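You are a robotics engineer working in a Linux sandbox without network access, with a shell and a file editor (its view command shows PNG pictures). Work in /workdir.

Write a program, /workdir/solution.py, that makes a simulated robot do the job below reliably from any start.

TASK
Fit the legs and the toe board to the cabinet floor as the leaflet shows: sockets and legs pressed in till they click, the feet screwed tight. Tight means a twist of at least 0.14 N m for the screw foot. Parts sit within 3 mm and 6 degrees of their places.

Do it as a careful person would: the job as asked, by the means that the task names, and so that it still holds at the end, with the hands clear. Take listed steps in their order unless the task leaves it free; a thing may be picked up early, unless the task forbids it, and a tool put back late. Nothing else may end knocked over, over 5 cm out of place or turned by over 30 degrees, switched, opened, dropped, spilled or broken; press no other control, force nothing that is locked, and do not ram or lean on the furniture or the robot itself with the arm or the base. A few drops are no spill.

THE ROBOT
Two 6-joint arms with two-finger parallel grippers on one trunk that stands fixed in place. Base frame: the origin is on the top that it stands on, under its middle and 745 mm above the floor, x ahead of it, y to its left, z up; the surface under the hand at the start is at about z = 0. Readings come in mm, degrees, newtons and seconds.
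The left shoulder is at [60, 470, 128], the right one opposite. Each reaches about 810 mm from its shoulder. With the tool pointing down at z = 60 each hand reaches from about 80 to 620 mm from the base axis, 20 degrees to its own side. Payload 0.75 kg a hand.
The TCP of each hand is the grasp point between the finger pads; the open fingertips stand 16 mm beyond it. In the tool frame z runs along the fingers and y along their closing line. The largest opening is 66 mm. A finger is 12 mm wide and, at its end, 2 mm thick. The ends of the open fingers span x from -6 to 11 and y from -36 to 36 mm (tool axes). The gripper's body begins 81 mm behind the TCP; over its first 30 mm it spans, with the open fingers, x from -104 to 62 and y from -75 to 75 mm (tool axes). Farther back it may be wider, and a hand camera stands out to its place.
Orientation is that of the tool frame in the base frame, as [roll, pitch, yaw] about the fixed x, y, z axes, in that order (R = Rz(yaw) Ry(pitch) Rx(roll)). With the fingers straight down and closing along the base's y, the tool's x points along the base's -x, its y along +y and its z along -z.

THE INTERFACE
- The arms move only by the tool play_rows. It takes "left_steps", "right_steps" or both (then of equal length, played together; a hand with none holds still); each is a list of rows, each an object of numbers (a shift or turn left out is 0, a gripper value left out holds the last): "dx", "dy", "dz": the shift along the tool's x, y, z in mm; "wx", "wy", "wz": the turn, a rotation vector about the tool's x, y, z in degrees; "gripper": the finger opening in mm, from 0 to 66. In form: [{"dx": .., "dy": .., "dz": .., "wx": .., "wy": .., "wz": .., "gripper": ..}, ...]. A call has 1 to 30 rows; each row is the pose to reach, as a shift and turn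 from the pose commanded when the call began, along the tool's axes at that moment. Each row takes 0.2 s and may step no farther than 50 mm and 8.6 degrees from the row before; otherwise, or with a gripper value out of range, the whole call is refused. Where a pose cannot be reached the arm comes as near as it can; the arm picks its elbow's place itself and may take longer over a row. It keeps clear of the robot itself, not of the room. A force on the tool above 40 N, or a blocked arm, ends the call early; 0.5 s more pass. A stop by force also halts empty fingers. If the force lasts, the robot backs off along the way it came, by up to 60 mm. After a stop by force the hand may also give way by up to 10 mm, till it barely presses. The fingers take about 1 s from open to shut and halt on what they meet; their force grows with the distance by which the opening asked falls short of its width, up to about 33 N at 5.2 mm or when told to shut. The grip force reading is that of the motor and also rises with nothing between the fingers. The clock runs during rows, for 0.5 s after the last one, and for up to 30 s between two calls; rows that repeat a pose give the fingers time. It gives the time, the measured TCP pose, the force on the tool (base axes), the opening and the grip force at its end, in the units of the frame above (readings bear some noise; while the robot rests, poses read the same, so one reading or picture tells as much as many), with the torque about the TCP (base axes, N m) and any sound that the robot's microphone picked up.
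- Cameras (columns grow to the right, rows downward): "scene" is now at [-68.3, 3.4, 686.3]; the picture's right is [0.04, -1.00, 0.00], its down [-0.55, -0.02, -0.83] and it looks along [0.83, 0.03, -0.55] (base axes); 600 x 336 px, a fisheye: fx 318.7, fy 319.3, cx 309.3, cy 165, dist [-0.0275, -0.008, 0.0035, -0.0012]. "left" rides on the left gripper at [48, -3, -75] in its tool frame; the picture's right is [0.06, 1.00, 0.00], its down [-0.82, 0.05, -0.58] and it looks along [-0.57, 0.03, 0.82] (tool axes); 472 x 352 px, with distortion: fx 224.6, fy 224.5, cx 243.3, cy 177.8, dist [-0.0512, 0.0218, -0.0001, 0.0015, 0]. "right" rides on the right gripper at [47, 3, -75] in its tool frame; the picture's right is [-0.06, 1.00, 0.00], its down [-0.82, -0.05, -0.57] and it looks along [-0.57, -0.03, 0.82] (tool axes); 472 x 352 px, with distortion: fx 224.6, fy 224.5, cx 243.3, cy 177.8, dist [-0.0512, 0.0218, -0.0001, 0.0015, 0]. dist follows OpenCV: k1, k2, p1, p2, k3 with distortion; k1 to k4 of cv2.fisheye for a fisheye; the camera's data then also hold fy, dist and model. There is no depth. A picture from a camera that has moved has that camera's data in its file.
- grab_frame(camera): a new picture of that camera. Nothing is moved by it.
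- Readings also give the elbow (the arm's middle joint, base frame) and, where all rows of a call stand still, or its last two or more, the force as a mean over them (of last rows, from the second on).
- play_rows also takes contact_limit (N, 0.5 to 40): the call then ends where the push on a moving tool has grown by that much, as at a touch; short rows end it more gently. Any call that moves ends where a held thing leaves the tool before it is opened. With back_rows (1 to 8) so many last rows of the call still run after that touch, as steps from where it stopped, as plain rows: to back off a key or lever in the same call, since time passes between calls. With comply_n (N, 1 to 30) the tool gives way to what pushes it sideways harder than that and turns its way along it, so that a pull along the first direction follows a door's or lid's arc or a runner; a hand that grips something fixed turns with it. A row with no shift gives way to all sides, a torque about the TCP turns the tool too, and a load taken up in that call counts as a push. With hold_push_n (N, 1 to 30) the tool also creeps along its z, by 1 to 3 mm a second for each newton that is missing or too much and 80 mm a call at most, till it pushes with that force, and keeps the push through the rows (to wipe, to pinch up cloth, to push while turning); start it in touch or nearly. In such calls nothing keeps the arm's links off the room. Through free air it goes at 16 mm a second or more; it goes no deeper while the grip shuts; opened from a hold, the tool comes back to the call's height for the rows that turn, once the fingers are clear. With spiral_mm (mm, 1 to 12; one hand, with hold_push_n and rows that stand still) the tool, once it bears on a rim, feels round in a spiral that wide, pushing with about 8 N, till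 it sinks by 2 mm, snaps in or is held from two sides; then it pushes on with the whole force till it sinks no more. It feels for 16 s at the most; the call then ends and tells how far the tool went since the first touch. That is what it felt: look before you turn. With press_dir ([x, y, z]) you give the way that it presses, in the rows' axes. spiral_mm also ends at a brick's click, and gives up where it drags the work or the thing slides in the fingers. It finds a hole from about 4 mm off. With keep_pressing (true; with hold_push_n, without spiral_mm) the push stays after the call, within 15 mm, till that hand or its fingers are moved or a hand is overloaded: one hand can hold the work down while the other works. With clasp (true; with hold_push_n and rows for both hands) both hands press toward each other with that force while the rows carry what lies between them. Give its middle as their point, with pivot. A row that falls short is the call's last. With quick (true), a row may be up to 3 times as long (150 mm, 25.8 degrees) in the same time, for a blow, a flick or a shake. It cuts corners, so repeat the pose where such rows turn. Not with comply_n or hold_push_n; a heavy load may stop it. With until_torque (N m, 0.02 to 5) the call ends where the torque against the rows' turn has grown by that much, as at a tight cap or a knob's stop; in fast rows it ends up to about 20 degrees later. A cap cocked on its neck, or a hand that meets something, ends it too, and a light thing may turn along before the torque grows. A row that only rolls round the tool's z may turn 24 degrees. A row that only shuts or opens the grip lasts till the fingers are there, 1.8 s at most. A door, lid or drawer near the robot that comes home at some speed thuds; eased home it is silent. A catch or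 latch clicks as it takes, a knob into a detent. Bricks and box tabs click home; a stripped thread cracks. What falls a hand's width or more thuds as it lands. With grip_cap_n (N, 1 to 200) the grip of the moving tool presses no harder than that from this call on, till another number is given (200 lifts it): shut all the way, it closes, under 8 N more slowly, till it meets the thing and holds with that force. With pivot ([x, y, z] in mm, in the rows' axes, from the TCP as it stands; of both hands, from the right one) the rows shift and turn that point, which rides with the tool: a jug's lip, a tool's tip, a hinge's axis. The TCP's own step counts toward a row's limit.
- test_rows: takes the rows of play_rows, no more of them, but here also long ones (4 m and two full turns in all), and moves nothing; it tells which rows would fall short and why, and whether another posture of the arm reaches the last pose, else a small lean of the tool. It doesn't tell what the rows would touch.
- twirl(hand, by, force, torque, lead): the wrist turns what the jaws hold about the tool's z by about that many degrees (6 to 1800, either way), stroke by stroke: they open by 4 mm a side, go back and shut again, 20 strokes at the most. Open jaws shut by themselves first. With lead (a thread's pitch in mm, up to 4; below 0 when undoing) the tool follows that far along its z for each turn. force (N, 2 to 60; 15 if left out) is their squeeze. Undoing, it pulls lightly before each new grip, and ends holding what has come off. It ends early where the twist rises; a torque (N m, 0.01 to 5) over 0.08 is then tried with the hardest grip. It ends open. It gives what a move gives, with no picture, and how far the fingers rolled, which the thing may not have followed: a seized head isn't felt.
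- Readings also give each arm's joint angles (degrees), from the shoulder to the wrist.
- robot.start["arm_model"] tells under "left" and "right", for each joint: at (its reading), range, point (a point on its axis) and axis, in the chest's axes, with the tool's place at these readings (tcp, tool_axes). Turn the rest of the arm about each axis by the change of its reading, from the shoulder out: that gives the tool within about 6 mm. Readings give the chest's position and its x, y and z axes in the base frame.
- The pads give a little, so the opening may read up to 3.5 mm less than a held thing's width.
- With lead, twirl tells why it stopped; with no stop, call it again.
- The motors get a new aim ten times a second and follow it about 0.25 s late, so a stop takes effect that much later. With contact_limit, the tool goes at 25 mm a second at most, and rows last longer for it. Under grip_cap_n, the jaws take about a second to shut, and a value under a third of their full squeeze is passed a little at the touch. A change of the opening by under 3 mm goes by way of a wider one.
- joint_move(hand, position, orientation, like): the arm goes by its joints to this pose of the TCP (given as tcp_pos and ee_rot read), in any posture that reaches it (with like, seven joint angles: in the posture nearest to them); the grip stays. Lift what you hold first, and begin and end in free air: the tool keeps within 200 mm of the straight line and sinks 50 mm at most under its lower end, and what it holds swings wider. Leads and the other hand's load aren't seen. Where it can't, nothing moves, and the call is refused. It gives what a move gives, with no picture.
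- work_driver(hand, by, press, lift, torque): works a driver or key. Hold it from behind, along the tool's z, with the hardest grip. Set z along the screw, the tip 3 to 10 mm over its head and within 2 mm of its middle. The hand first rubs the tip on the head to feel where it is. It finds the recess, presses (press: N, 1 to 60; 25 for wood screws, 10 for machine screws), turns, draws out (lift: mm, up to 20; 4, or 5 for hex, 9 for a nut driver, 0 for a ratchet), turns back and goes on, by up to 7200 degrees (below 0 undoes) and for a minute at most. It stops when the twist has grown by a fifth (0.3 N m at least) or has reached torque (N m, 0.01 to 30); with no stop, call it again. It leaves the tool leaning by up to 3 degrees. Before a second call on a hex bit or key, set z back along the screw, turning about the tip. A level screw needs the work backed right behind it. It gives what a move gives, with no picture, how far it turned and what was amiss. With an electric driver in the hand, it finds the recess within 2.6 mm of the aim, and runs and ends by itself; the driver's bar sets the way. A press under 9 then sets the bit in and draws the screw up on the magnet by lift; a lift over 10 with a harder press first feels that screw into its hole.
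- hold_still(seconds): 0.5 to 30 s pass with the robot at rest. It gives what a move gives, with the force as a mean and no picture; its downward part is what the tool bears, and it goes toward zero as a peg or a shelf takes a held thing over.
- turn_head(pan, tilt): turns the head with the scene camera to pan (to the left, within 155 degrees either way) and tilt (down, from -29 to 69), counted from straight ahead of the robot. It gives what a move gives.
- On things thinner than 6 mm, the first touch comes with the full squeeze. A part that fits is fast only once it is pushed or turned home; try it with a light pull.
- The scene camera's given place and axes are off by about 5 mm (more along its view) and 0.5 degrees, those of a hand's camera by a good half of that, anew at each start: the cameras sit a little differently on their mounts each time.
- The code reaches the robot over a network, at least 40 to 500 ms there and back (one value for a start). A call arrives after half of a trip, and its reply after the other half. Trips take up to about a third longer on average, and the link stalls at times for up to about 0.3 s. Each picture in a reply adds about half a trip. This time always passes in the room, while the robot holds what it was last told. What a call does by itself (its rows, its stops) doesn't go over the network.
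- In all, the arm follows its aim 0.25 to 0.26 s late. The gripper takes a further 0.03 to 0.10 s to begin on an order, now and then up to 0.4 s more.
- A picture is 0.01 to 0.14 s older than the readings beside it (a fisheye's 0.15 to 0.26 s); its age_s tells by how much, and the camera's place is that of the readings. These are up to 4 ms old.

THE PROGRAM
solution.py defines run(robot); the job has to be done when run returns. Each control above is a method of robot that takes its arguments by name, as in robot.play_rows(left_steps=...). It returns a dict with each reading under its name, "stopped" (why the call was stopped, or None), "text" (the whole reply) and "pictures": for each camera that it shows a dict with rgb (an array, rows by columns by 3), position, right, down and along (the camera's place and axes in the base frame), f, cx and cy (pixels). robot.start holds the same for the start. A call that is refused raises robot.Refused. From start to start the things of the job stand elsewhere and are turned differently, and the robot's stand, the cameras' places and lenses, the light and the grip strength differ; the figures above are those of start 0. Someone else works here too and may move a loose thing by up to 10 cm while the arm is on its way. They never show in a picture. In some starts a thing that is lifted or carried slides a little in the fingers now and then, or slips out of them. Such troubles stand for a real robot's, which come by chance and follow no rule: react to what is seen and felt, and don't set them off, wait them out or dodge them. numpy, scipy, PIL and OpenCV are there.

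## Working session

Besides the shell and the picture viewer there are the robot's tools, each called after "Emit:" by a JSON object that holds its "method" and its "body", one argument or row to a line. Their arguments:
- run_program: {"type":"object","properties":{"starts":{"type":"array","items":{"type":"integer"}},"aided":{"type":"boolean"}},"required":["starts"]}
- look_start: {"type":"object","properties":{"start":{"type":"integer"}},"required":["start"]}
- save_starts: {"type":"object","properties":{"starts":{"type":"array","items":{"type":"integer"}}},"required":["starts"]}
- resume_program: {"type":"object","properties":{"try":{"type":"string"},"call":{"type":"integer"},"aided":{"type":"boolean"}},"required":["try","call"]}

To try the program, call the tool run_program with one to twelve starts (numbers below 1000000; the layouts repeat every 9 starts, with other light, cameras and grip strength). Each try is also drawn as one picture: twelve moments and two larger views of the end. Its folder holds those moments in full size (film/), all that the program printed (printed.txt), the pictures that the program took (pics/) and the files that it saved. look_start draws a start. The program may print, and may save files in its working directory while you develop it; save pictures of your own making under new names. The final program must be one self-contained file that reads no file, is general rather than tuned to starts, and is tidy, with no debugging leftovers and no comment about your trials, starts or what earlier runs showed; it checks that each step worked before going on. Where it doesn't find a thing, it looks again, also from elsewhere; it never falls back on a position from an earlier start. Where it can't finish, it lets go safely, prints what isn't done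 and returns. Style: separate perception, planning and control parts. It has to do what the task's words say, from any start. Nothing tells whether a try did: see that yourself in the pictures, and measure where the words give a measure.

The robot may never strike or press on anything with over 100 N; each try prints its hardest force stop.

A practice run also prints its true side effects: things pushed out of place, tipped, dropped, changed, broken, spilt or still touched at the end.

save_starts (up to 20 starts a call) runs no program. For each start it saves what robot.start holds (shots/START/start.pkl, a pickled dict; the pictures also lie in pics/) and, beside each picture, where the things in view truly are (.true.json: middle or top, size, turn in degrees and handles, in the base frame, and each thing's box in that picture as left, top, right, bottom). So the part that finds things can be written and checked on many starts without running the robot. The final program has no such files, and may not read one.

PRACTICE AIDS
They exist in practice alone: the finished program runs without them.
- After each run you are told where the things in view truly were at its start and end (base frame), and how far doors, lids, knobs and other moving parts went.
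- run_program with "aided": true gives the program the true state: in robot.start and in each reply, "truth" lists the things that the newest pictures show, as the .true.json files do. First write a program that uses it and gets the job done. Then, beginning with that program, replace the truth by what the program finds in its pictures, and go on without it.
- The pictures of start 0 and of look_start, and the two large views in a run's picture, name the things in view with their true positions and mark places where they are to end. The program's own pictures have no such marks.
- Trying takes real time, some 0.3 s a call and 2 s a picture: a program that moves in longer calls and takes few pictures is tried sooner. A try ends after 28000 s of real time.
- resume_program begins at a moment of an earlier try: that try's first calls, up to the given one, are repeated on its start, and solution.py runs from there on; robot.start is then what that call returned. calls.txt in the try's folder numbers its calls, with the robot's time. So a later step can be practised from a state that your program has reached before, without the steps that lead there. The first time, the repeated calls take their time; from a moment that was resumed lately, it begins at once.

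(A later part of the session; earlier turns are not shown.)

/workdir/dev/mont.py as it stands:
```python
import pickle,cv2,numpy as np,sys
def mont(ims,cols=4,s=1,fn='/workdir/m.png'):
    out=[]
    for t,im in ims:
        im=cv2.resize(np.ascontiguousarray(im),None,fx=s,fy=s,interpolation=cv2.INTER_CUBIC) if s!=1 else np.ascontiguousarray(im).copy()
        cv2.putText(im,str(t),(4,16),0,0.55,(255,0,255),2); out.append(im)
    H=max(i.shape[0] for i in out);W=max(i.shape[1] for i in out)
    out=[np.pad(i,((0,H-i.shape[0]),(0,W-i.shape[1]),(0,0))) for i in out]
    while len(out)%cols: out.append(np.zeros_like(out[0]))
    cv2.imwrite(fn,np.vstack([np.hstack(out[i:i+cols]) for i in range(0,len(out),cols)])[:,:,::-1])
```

```bash
cd /workdir; cat dev/harness.py dev/xlib.py dev/x4.py dev/lib.py dev/v2.py mk.sh
```

```text
# ---- development harness ----
import pickle as _pk, os as _os, sys as _sys, traceback as _tb, time as _tm
np.set_printoptions(precision=2, suppress=True, linewidth=220)
class Rec:
    def __init__(s, robot):
        s._r = robot; s.start = robot.start; s.Refused = robot.Refused; s.log = []; s.n = 0; s.truth = None
    def __getattr__(s, name):
        if name.startswith('_'): raise AttributeError(name)
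        f = getattr(s._r, name)
        def call(**k):
            s.n += 1
            r = f(**k)
            if 'truth' in r and r['truth']: s.truth = r['truth']
            s.log.append((s.n, name, k, {a: b for a, b in r.items() if a != 'text' or name != 'play_rows' or r['stopped'] or 'ound' in b or len(k) > 1}))
            return r
        return call
    def __getstate__(s): return {}
class _P(_pk.Pickler):
    def persistent_id(s, o):
        if isinstance(o, Rec): return 'robot'
        if isinstance(o, type) and globals().get(o.__name__) is o and o.__name__ not in ('Rotation',): return 'class:' + o.__name__
        for tab in ('SHAPES', 'JIG'):
            for k, v in globals()[tab].items():
                if o is v: return tab + ':' + k
        if o is PANEL: return 'class:PANEL'
class _U(_pk.Unpickler):
    def persistent_load(s, i):
        if i == 'robot': return s.robot
        a, b = i.split(':')
        return globals()[b] if a == 'class' else globals()[a][b]
def checkpoint(robot, obj, tag=''):
    print('CHECKPOINT', robot.n, tag)
    with open(f'state_{robot.n}.pkl', 'wb') as f: _P(f).dump((robot.n, obj))
def restore(robot, fn):
    with open(fn, 'rb') as f:
        u = _U(f); u.robot = robot; robot.n, obj = u.load()
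    return obj
def draw(v, fit, s=2, gam=0.8):
    im = cv2.resize((255 * (np.clip(v.rgb, 0, 255) / 255) ** gam).astype(np.uint8), None, fx=s, fy=s, interpolation=cv2.INTER_CUBIC)
    cs, _ = cv2.findContours(cv2.resize(v.mask.astype(np.uint8), None, fx=s, fy=s), cv2.RETR_LIST, cv2.CHAIN_APPROX_SIMPLE); cv2.drawContours(im, cs, -1, (0, 255, 255), 1)
    for f in (fit if isinstance(fit, list) else [fit]):
        if f is None or f.edges is None or len(f.edges.owner) == 0: continue
        uv, n = f.edges.in_picture(f.view)
        for p, m in zip(uv, f.matched):
            cv2.circle(im, tuple(int(c) for c in np.round(((p + 0.5) * s - 0.5) * 16)), 20, (0, 255, 0) if m > 0.3 else (255, 0, 0), -1, cv2.LINE_AA, 4)
    return np.ascontiguousarray(im[::-1, ::-1]) if not v.fisheye else im
def shot(robot, fit, tag=''):
    cv2.imwrite(f'fit_{robot.n:04d}{tag}.jpg', draw(fit.view, fit)[:, :, ::-1], [1, 92])
def tw(t): return np.r_[t[:3], np.degrees(t[3:])].round(2)
def run(robot):
    rec = Rec(robot)
    try:
        main(rec)
    except Exception:
        print(_tb.format_exc())
    finally:
        with open('log.pkl', 'wb') as f: _pk.dump(rec.log, f)


DOWN = np.diag([-1.0, 1, -1])
def leaning(azimuth, tilt): return rot_z(azimuth) @ rot([0, -tilt, 0]) @ DOWN
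def lean(arm, p, tilt, daz=0):
    d = np.asarray(p)[:2] - arm.chain.shoulder[:2]
    return pose(p, leaning(math.atan2(d[1], d[0]) + math.radians(daz), math.radians(tilt)))
def known_world():
    P = pose((520, 70, 30))
    T = [Thing('panel', PANEL, P)] + [Thing(k, s, P) for k, s in JIG.items()]
    T += [Thing('socket', SHAPES['socket'], pose((x, y, 26))) for x in (550, 635) for y in (-150, -235)]
    T += [Thing('leg', SHAPES['leg'], pose((x, 280, 12))) for x in (403, 481, 559, 637)]
    T += [Thing('foot', SHAPES['foot'], pose((x, 358, 34))) for x in (403, 481, 559, 637)]
    T += [Thing('clip', SHAPES['clip'], pose((455, y, 38))) for y in (-150, -235)]
    return T + [Thing('board', SHAPES['board'], pose((520, 435, 12)))]
def swing_to(arm, goal, **k):
    q = arm.chain.solve(goal, arm.q); assert q is not None, goal
    d = gap(goal, arm.T); n = 1 + int(max(np.linalg.norm(d[:3]), 260 * np.linalg.norm(d[3:])) / 35)
    return arm.follow([arm.q + (q - arm.q) * (i + 1) / n for i in range(n)], **k)
def calibrate(robot, arm, W):
    sg = 1 if arm.hand == 'left' else -1
    arm.resync()
    if arm.T[2, 3] < 255: arm.glide(shifted(arm.T, [0, 0, 260 - arm.T[2, 3]]))
    swing_to(arm, lean(arm, [400, sg * 300, 260], 0))
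    P = [([420, -200, 190], 0, 0), ([440, -120, 140], 10, 35), ([520, -120, 140], 35, -30), ([520, -35, 130], 45, 10)] if sg < 0 else \
        [([420, 260, 190], 0, -20), ([440, 175, 160], 0, 50), ([540, 175, 160], 30, -30), ([470, 20, 140], 45, 10)]
    views = []
    for i, (p, t, a) in enumerate(P):
        g = lean(arm, p, t, a); swing_to(arm, g, rest=2); e = gap(arm.T, g)
        f = arm.look(W, draws=3000 if i < 3 else 0); views.append((f.view, arm.opening))
        print(arm.hand, 'servo', tw(e), 'fit', tw(f.state), np.round(f.support(), 2))
        if i in (0, 3):
            arm.set_mount(fit_mount(views, arm.read_mount)); print('  mount', tw(gap(arm.mount, arm.read_mount)))
    shot(robot, f)
def near(W, kind, p): return min((t for t in W if t.kind == kind), key=lambda t: np.linalg.norm(t.p[:2] - p[:2]))
def truth(robot, name, p):
    c = [t for t in (robot.truth or []) if name in t['name']]
    if not c: return None
    t = min(c, key=lambda t: np.linalg.norm(np.array(t['centre'][:2]) - p[:2])); return {k: t[k] for k in t if k not in ('box', 'name')}
def settle(a, goal, tol=0.7, tz=2.0, n=6, point=np.zeros(3)):
    for i in range(n + 1):
        e = apply(goal, point) - apply(a.T, point)
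        if np.hypot(*e[:2]) < tol and abs(e[2]) < tz or i == n: return i, e
        e[2] *= abs(e[2]) > tz / 2
        J = a.chain.jacobian(a.q)[1]
        a.send([a.aim + np.linalg.solve(J.T @ (J * LEVER[:, None] ** 2) + 400 * np.eye(6), J[:3].T @ e)] * 2)
def push(a, F, rows=3, rest=1, **k):
    d = a.yielding(a.q, np.asarray(F, float)); b = a.aim.copy()
    return a.send(a.paced([b + d * i / rows for i in range(rows + 1)]) + [b + d] * rest, **k)
def grasp_pose(a, p, tilt, daz=0):
    """the finger's lowest corner at p"""
    return lean(a, p, tilt, daz) @ pose((-3.5 - 4.9 * min(1, tilt / 25), 0, -16))
def sound(a): return [l for l in a.reply['text'].split('\n') if not l.startswith(('left', 'right', 'chest', 'head', 'time_s', 'truth'))]
def tr(robot, th):
    t = truth(robot, th.kind, th.p); return t and (t['centre'], t['foot_top_z'], t['yaw'], t['tilt'])
def held_look(robot, a, W, th, H, doubt=None, draws=1000):
    th.T = a.T @ H; th.doubt = spread(2, 3) if doubt is None else doubt
    f = a.look(W, free=[th], draws=draws); H2 = inverse(a.T) @ th.T
    print(f'   [{robot.n}] held', tw(gap(H2, H)), 'sup', np.round(f.support(th), 2), np.round(f.support(), 2), 'at', th.p, 'lean', np.degrees(th.T[:2, 2]), tr(robot, th)); shot(robot, f)
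    robot.log.append((robot.n, 'state', {}, dict(hand=a.hand, cam=f.view.T, tool=a.T, mount=a.mount, opening=a.opening, W=[(t.kind, t.T.copy()) for t in W], held=W.index(th))))
    return H2
def seen(robot, a, W, th, doubt=None, tag='seen'):
    th.doubt = spread(2, 3) if doubt is None else doubt
    f = a.look(W, free=[th], draws=1000); shot(robot, f)
    print(f'   [{robot.n}]', tag, th.kind, th.p, 'lean', np.degrees(th.T[:2, 2]), np.round(f.support(th), 2), tr(robot, th))
    robot.log.append((robot.n, 'state', {}, dict(hand=a.hand, cam=f.view.T, tool=a.T, mount=a.mount, opening=a.opening, W=[(t.kind, t.T.copy()) for t in W], held=None)))
def travel(a, goal, z=175, **k):
    def up(T):
        for h in np.arange(z, T[2, 3], -10):
            U = shifted(T, [0, 0, h - T[2, 3]]); q = a.chain.solve(U, a.q)
            if q is not None and q[2] > math.radians(26): return U
        return T
    A, B = up(a.T), up(goal)
    if A[2, 3] > a.T[2, 3] + 3: a.glide(A, 25, rest=0, **k)
    swing_to(a, B, rest=0, **k); a.glide(goal, 20, rest=2, **k)
def pick(robot, a, W, th, z, tilt, daz=0, lift=30, opening=66, doubt=None, **k):
    g = grasp_pose(a, th.p + [0, 0, z], tilt, daz)
    travel(a, shifted(g, [0, 0, 38]), grip=opening)
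    seen(robot, a, W, th, np.r_[2, 2, 0.5, 0, 0, 0.05 * (th.kind == 'clip')] if doubt is None else doubt, 'pre')
    g = grasp_pose(a, th.p + [0, 0, z], tilt, daz)
    a.glide(shifted(g, [0, 0, 2]), 10); print('settle', settle(a, g, 1.2, 1.5, 3))
    H = inverse(a.T) @ th.T
    a.grip(0, **k); print('grip', a.opening, a.squeeze, tw(gap(a.T, g)))
    H = held_look(robot, a, W, th, H)
    a.glide(shifted(a.T, [0, 0, lift]), 8, rest=2, free=False); print('lifted', a.opening, a.force, sound(a))
    return held_look(robot, a, W, th, H)
def over(a, H, p, daz=0):
    """tool pose with the held part upright at p"""
    T = inverse(H); d = np.asarray(p)[:2] - a.chain.shoulder[:2]
    return pose(p, rot_z(math.atan2(d[1], d[0]) + math.radians(daz) - math.atan2(T[1, 1], T[0, 1]) + math.pi / 2)) @ T
def bear(a, goal, F, trim=np.zeros(3), rows=3, rest=1):
    """command for the tool at goal, coming from above, pushing down with F"""
    q = a.chain.solve(shifted(goal, trim), a.q); a.heading = (a.chain.solve(shifted(goal, trim - 5 * UP), q) > q).astype(int)
    lag = a.lag(q, a.heading); lag[[0, 3, 5]] = a.SAG[[0, 3, 5]] * a.chain.weight_torques(q)[[0, 3, 5]]
    d = q - lag + a.yielding(q, -F * UP) - a.aim; b = a.aim.copy()
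    return a.send(a.paced([b + d * i / rows for i in range(rows + 1)]) + [b + d] * rest)
def enter(robot, a, H, seat, entry, tipz, off=(0, 0), daz=0, goal=None):
    """seat: where the part's origin ends; entry: height of the origin above it at first touch"""
    g = over(a, H, seat + [*off, 0], daz) if goal is None else shifted(goal, [*off, 0]); tip = apply(H, [0, 0, tipz])
    a.glide(shifted(g, [0, 0, entry + 3]), 6, free=False); n, e = settle(a, shifted(g, [0, 0, entry + 2.5]), 0.9, 2, 4, tip)
    bear(a, shifted(g, [0, 0, entry - 6]), 2, rows=4)
    p = apply(a.T, tip) - seat - [0, 0, tipz]; print('  enter', off, 'settle', n, e, '->', p, a.force, sound(a))
    return p
def press(robot, a, H, seat, forces=(6, 12, 18, 24, 30, 35), daz=0, goal=None, extra=1):
    g = over(a, H, seat, daz) if goal is None else goal; trim = np.zeros(3); heard = False
    for F in forces:
        ok = bear(a, g, F, trim); e = apply(a.T, [3, 0, 10]) - apply(g, [3, 0, 10]); trim[:2] -= e[:2]
        print('    press', F, e, a.force, a.opening, sound(a))
        if heard: extra -= 1
        heard |= any('heard' in l for l in sound(a))
        if not ok or heard and extra <= 0: break
    return heard
def unload(a):
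    q = a.q.copy(); d = q - a.SAG * a.chain.weight_torques(q) - a.aim; b = a.aim.copy()
    a.send(a.paced([b + d * i / 3 for i in range(4)]) + [b + d])
def release(robot, a, W, th, opening=66, up=40, doubt=None):
    unload(a); T = a.T; a.grip(opening); print('  released', tw(gap(a.T, T)), sound(a)); a.glide(shifted(T, [0, 0, up]), 10, rest=2); seen(robot, a, W, th, doubt, 'after')
    if not a.in_step: a.resync()


NR, FR, NL, FL = (np.array([x, y, 30.]) for x, y in ((475, -35), (605, -35), (475, 175), (605, 175)))
def carry(robot, a, W, th, H, seat, h, daz=0):
    travel(a, over(a, H, seat + [0, 0, h], daz), z=190 if th.kind != 'socket' else 130)
    return held_look(robot, a, W, th, H)
def socket_to(robot, a, W, s, hole, tilt, mode='press', doubt=None):
    H = pick(robot, a, W, s, 5.5, tilt, doubt=doubt); H = carry(robot, a, W, s, H, hole, 22)
    for i in range(3):
        if enter(robot, a, H, hole, 12, -12)[2] < 11.3: break
    if mode == 'press': press(robot, a, H, hole)
    if mode == 'hold':
        for F in (12, 22, 30):
            a.send([a.aim] * 8, hold_push_n=F, press_dir=(a.read_pose[:3, :3].T @ -UP).tolist()); a.in_step = False; a.aim = a.q.copy()
            print('    hold', F, (a.T @ H)[:3, 3] - hole, a.force, sound(a))
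            if any('heard' in l for l in sound(a)): break
        held_look(robot, a, W, s, H); a.grip(66); a.resync(); print('resynced', (a.T @ H)[:3, 3] - hole)
    else: held_look(robot, a, W, s, H)
    release(robot, a, W, s)
def leg_to(robot, a, W, l, hole, tilt, offs=((0, 0),), z=46):
    H = pick(robot, a, W, l, z, tilt, opening=54); seat = hole + [0, 0, 3]; H = carry(robot, a, W, l, H, seat, 32)
    for off in offs[:-1]: enter(robot, a, H, seat, 22, 0, off)
    for i in range(4):
        if enter(robot, a, H, seat, 22, 0)[2] < 20.5: break
    H = held_look(robot, a, W, l, H)
    press(robot, a, H, seat, (3, 8, 14, 20, 26, 31, 35)); held_look(robot, a, W, l, H)
    release(robot, a, W, l, 54, 50)
def park(a): travel(a, lean(a, [400, 300 if a.hand == 'left' else -280, 220], 10), z=200)
def foot_to(robot, a, W, f, hole, tilt, offs=((0, 0),), daz=0):
    H = pick(robot, a, W, f, 2.5, tilt, opening=62, daz=20, lift=35); seat = hole + [0, 0, 71]; H = carry(robot, a, W, f, H, seat, 30, daz)
    for off in offs[:-1]: enter(robot, a, H, seat, 19, -19, off, daz)
    for i in range(3):
        if enter(robot, a, H, seat, 19, -19, daz=daz)[2] < 18: break
    bear(a, over(a, H, seat + [0, 0, 8], daz), 3); print('  foot down', (a.T @ H)[:3, 3] - seat, a.force)
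    return held_look(robot, a, W, f, H)
def main(robot):
    which = {2.1: 0, 9.2: 1, 20.1: 2, 1.0: 3, 3.7: 4, -0.9: 6}[robot.start['head pan, tilt'][0]]
    print(_os.getcwd(), which)
    W = known_world(); robot.turn_head(pan=6, tilt=55)
    A = {h: Arm(robot, h) for h in ('right', 'left')}; R, L = A['right'], A['left']
    S = [near(W, 'socket', np.array(p)) for p in ((550, -150), (550, -235), (635, -150), (635, -235))]
    leg = [t for t in W if t.kind == 'leg']; foot = [t for t in W if t.kind == 'foot']
    if which == 6:
        def leaf():
            robot.grab_frame(camera='scene'); return [(t['centre'], t['yaw'], t['tilt']) for t in robot.truth if 'leaflet' in t['name']]
        print(leaf()); L.resync(); L.glide(shifted(L.T, [0, 0, 60]))
        for az in (-18, -26, -34, -50):
            sh = 15
            q = np.radians([-az, sh, 45, 0, 60, 0]); n = 8; L.follow([L.q + (np.r_[L.q[0], q[1:]] - L.q) * (i + 1) / n for i in range(n)]); L.follow([L.q + (q - L.q) * (i + 1) / n for i in range(n)])
            before = leaf()
            for sh in range(27, 58, 3):
                q = np.radians([-az, sh, 70 - sh, 0, 25, 0]); L.follow([L.q + (q - L.q) * (i + 1) / 4 for i in range(4)])
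                now = leaf(); print(az, sh, np.degrees(L.q - q)[:3], L.T[:3, 3], L.force, now)
                if now != before or abs(np.degrees(L.q - q)[1]) > 1: break
        return
    calibrate(robot, R, W)
    if which == 4:
        R.grip(0)
        for t in (58, 68, 78):
            p = [520, -20, 100]; travel(R, lean(R, p, t), z=120); R.look(W)
            for z in range(84, 20, -8):
                g = lean(R, [520, -20, z], t); R.glide(g, 4, free=False); print('tilt', t, z, R.T[:3, 3], tw(gap(R.T, g))[3:], R.force)
                if R.T[2, 3] > z + 9: break
        travel(R, lean(R, [470, -60, 150], 30), z=150)
        socket_to(robot, R, W, S[0], NR, 30, 'hold')
        return
    if which == 1:
        socket_to(robot, R, W, S[0], NR, 30, 'loose'); park(R); calibrate(robot, L, W)
        socket_to(robot, L, W, S[0], NL, 45, doubt=spread(2, 3))
        leg_to(robot, L, W, leg[0], NL, 10); checkpoint(robot, (A, W))
        H = foot_to(robot, L, W, foot[0], NL, 0, ((0, 0),)); checkpoint(robot, (A, W, H)); unload(L)
        for i in range(14):
            L.take(robot.twirl(hand='left', by=180, force=10, torque=0.14 if i < 10 else 0.14 * (i - 8), lead=3)); L.aim = L.q.copy()
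            print('twirl', i, L.T[:3, 3], L.opening, L.reply['left_moment'], sound(L)); seen(robot, L, W, foot[0])
        return
    if which == 0:
        socket_to(robot, R, W, S[0], NR, 30); park(R); calibrate(robot, L, W)
        leg_to(robot, L, W, leg[0], NR, 42); checkpoint(robot, (A, W))
        H = foot_to(robot, L, W, foot[0], NR, 42, daz=25); checkpoint(robot, (A, W, H)); f = foot[0]
        p = (L.T @ H)[:3, 3].copy(); p[:2] = NR[:2]
        for i in range(24):
            path = [L.q]
            for az in np.linspace(25, -25, 8)[1:]: path.append(L.chain.solve(over(L, H, p - 2 * UP, az), path[-1]))
            L.follow(path[1:], free=False); print('stroke', i, (L.T @ H)[:3, 3], L.opening, L.reply['left_moment'], L.force, sound(L))
            if i % 2: held_look(robot, L, W, f, H)
            p[2] = (L.T @ H)[2, 3]; L.grip(60); path = [L.q]
            for az in np.linspace(-25, 25, 8)[1:]: path.append(L.chain.solve(over(L, H, p, az), path[-1]))
            L.follow(path[1:], free=False); L.grip(0, grip_cap_n=10)
        return
    if which == 2:
        socket_to(robot, R, W, S[2], FR, 47); socket_to(robot, R, W, S[0], NR, 25); park(R); calibrate(robot, L, W)
        leg_to(robot, L, W, leg[0], FR, 56, ((1.5, 1.5), (-2, 2), (0, 0)), z=48)
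        return
    if which == 3:
        socket_to(robot, R, W, S[0], NR, 40); park(R); calibrate(robot, L, W)
        leg_to(robot, L, W, leg[0], NR, 40, ((2, 0), (0, 3), (0, 0))); park(L)
        c = near(W, 'clip', np.array([455, -150])); H = pick(robot, R, W, c, 2, 35, daz=-15, opening=60, lift=20)
        seat = NR + [0, 0, 25]; g = pose(seat) @ inverse(H); travel(R, shifted(g, [0, 0, 56])); H = held_look(robot, R, W, c, H); g = pose(seat) @ inverse(H)
        checkpoint(robot, (A, W, H))
        for off in ((2, 0), (0, 1.2)): enter(robot, R, H, seat, 46, 0, off, goal=g)
        for i in range(5):
            if enter(robot, R, H, seat, 46, 0, goal=g)[2] < 44: break
        for h in (30, 20, 10, 0):
            bear(R, shifted(g, [0, 0, h]), 2); print('   clip', h, (R.T @ H)[:3, 3] - seat, R.force, sound(R))
        held_look(robot, R, W, c, H); release(robot, R, W, c, 60, 60)
import sys,pickle,time,glob
sys.path.insert(0,'/workdir/dev')
for f in sorted(glob.glob('/workdir/src/*.py'))+['/workdir/dev/harness.py','/workdir/dev/xlib.py']:
    exec(compile(open(f).read(),f,'exec'))
from mont import mont
def toolT(r,h): return pose(r[h+'_tcp_pos'],Rotation.from_euler('xyz',r[h+'_ee_rot'],degrees=True).as_matrix())
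import sys,glob,cv2
from mont import mont
run=sys.argv[1]; fs=sorted(glob.glob(f'/workdir/runs/{run}/fit_*.jpg'))
if len(sys.argv)>2 and sys.argv[2]!='all': fs=[f for f in fs if int(f.split('fit_')[1][:4]) in eval(sys.argv[2])]
cols=int(sys.argv[3]) if len(sys.argv)>3 else 3
mont([(f.split('fit_')[1][:-4],cv2.imread(f)[:,:,::-1]) for f in fs],cols,min(1,1980/cols/944))
#!/bin/sh
# usage: mk.sh extra files...
cd /workdir && cat src/*.py dev/harness.py "$@" > solution.py && python3 -c "import ast;ast.parse(open('/workdir/solution.py').read())"
```

View /workdir/start0/pics/000_scene.png

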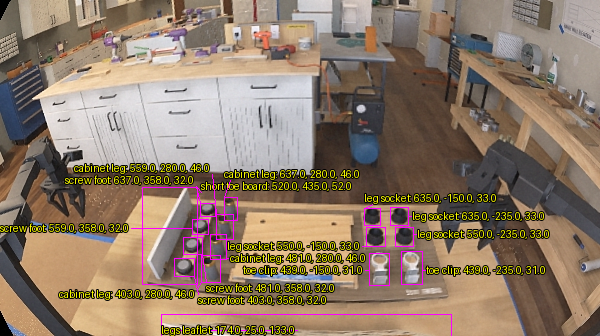

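```bash
cd /workdir/dev; python3 v2.py 010_start0 "(87,93,97,103,112,121)" 3; cp ../m.png ../m2.png; python3 v2.py 010_start1 "(105,109,115,119,122,124)" 3; tail -32 ../runs/010_start3/printed.txt | cut -c1-220
```

```text
grip 31.3 33.3 [-1.87 -0.47 -2.92  0.17  0.4  -0.1 ]
   [68] held [-1.28  0.31  1.13 -0.47 -1.13  0.49] sup [  0.59 155.  ] [  0.65 496.  ] at [402.93 278.88  11.61] lean [-1.38 -0.08] ([402.0, 279.0, 46.0], [12.0, 80.0], 89.0, 0)
lifted 31.3 [ 1.7  0.  -7.1] []
   [70] held [-0.35  0.05  2.22 -0.11  1.01  0.13] sup [  0.63 138.  ] [  0.75 606.  ] at [404.14 277.29  38.19] lean [-0.39 -0.69] ([402.0, 278.0, 74.0], [40.0, 108.0], 89.0, 0)
   [74] held [ 0.33 -0.01 -0.36  0.07  0.05 -0.14] sup [  0.59 145.  ] [  0.72 491.  ] at [476.26 -33.66  62.78] lean [ 0.22 -0.09] ([475.0, -35.0, 38.0], [19.0, 56.0], 103.0, 0)
  enter (2, 0) settle 0 [-0.17  0.1   0.35] -> [ 1.12 -0.45 12.26] [-5.1  5.1  0.2] []
  enter (0, 3) settle 0 [-0.82 -0.2   0.7 ] -> [ 1.7   2.27 20.78] [0.3 0.  7.3] []
  enter (0, 0) settle 4 [-0.07  0.45  1.13] -> [ 1.49 -0.92 17.85] [ 2.3 -2.4  5.4] []
   [85] held [ 1.82 -0.02 -1.88  0.03  2.15 -0.16] sup [  0.51 128.  ] [  0.69 461.  ] at [474.92 -34.17  50.6 ] lean [ 1.16 -1.09] ([475.0, -35.0, 38.0], [19.0, 56.0], 103.0, 0)
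    press 3 [ 1.   -0.9  -0.53] [ 3.  -4.4  9.7] 31.3 ['heard: snap']
    press 8 [ 0.6  -0.51 -0.6 ] [  8.4 -10.3  11.9] 31.3 []
   [88] held [ 0.74 -0.08 -0.91  0.01  0.77 -0.02] sup [  0.5 110. ] [  0.64 375.  ] at [475.18 -34.79  32.45] lean [ 0.22 -0.2 ] ([475.0, -34.0, 38.0], [19.0, 56.0], 102.0, 0)
  released [ 0.29  0.39  0.1   0.1  -0.12 -0.05] []
   [92] after leg [475.22 -34.33  32.3 ] lean [-0.   -0.39] [  0.65 115.  ] ([474.0, -34.0, 38.0], [19.0, 56.0], 102.0, 0)
   [98] pre clip [ 455.79 -150.34   38.18] lean [-0. -0.] [  0.91 142.  ] ([439.0, -150.0, 31.0], [12.0, 50.0], 90.0, 0)
settle (1, array([ 0.9 , -0.33,  0.38]))
grip 41.5 33.0 [-0.78  0.71 -0.67  0.19 -0.02  0.18]
   [102] held [-0.34  0.48  0.71  0.45 -0.55 -0.08] sup [  0.64 229.  ] [  0.65 497.  ] at [ 455.74 -148.89   37.6 ] lean [-0.76 -0.08] ([439.0, -149.0, 31.0], [12.0, 50.0], 91.0, 0)
lifted 41.5 [ 1.   2.  -6.3] []
   [104] held [ 0.   -0.03 -0.02  0.13 -0.03  0.04] sup [  0.56 267.  ] [  0.62 612.  ] at [ 454.28 -150.88   56.3 ] lean [-0.83 -0.05] ([438.0, -151.0, 50.0], [31.0, 69.0], 90.0, 0)
   [108] held [-0.48  0.07 -0.47 -0.21 -2.42 -0.16] sup [  0.54 248.  ] [  0.67 486.  ] at [475.9  -35.78 113.53] lean [-2.31 -1.12] ([459.0, -36.0, 107.0], [87.0, 126.0], 90.0, 1)
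CHECKPOINT 108 
  enter (2, 0) settle 1 [-0.31  0.21 -0.59] -> [ 1.16  1.06 37.31] [0.4 0.  2.4] []
  enter (0, 1.2) settle 3 [ 0.17 -0.75  0.61] -> [ 0.61  1.34 36.4 ] [-1.1 -1.2  5. ] []
  enter (0, 0) settle 3 [-0.03 -0.07 -0.99] -> [ 0.26  0.31 37.01] [-0.1 -1.5  2.5] []
   clip 30 [ 0.85  1.41 34.82] [-2.6 -2.4 10.1] []
   clip 20 [ 0.06  0.27 16.86] [1.1 2.2 3.6] []
   clip 10 [0.2  0.08 7.27] [0.4 1.4 4. ] []
   clip 0 [ 0.86 -0.05  1.2 ] [0.  0.6 9.5] []
   [126] held [ 0.01  0.1  -0.95 -3.58 -0.39 -3.48] sup [  0.46 188.  ] [  0.54 401.  ] at [475.47 -35.26  56.71] lean [-0.25 -1.27] ([458.0, -36.0, 51.0], [30.0, 72.0], 95.0, 3)
  released [-0.1  -0.09  0.1   0.08  0.03 -0.05] []
   [130] after clip [474.88 -35.17  56.27] lean [-0.82 -0.13] [ 0.76 65.  ] ([459.0, -36.0, 49.0], [30.0, 68.0], 95.0, 0)
```

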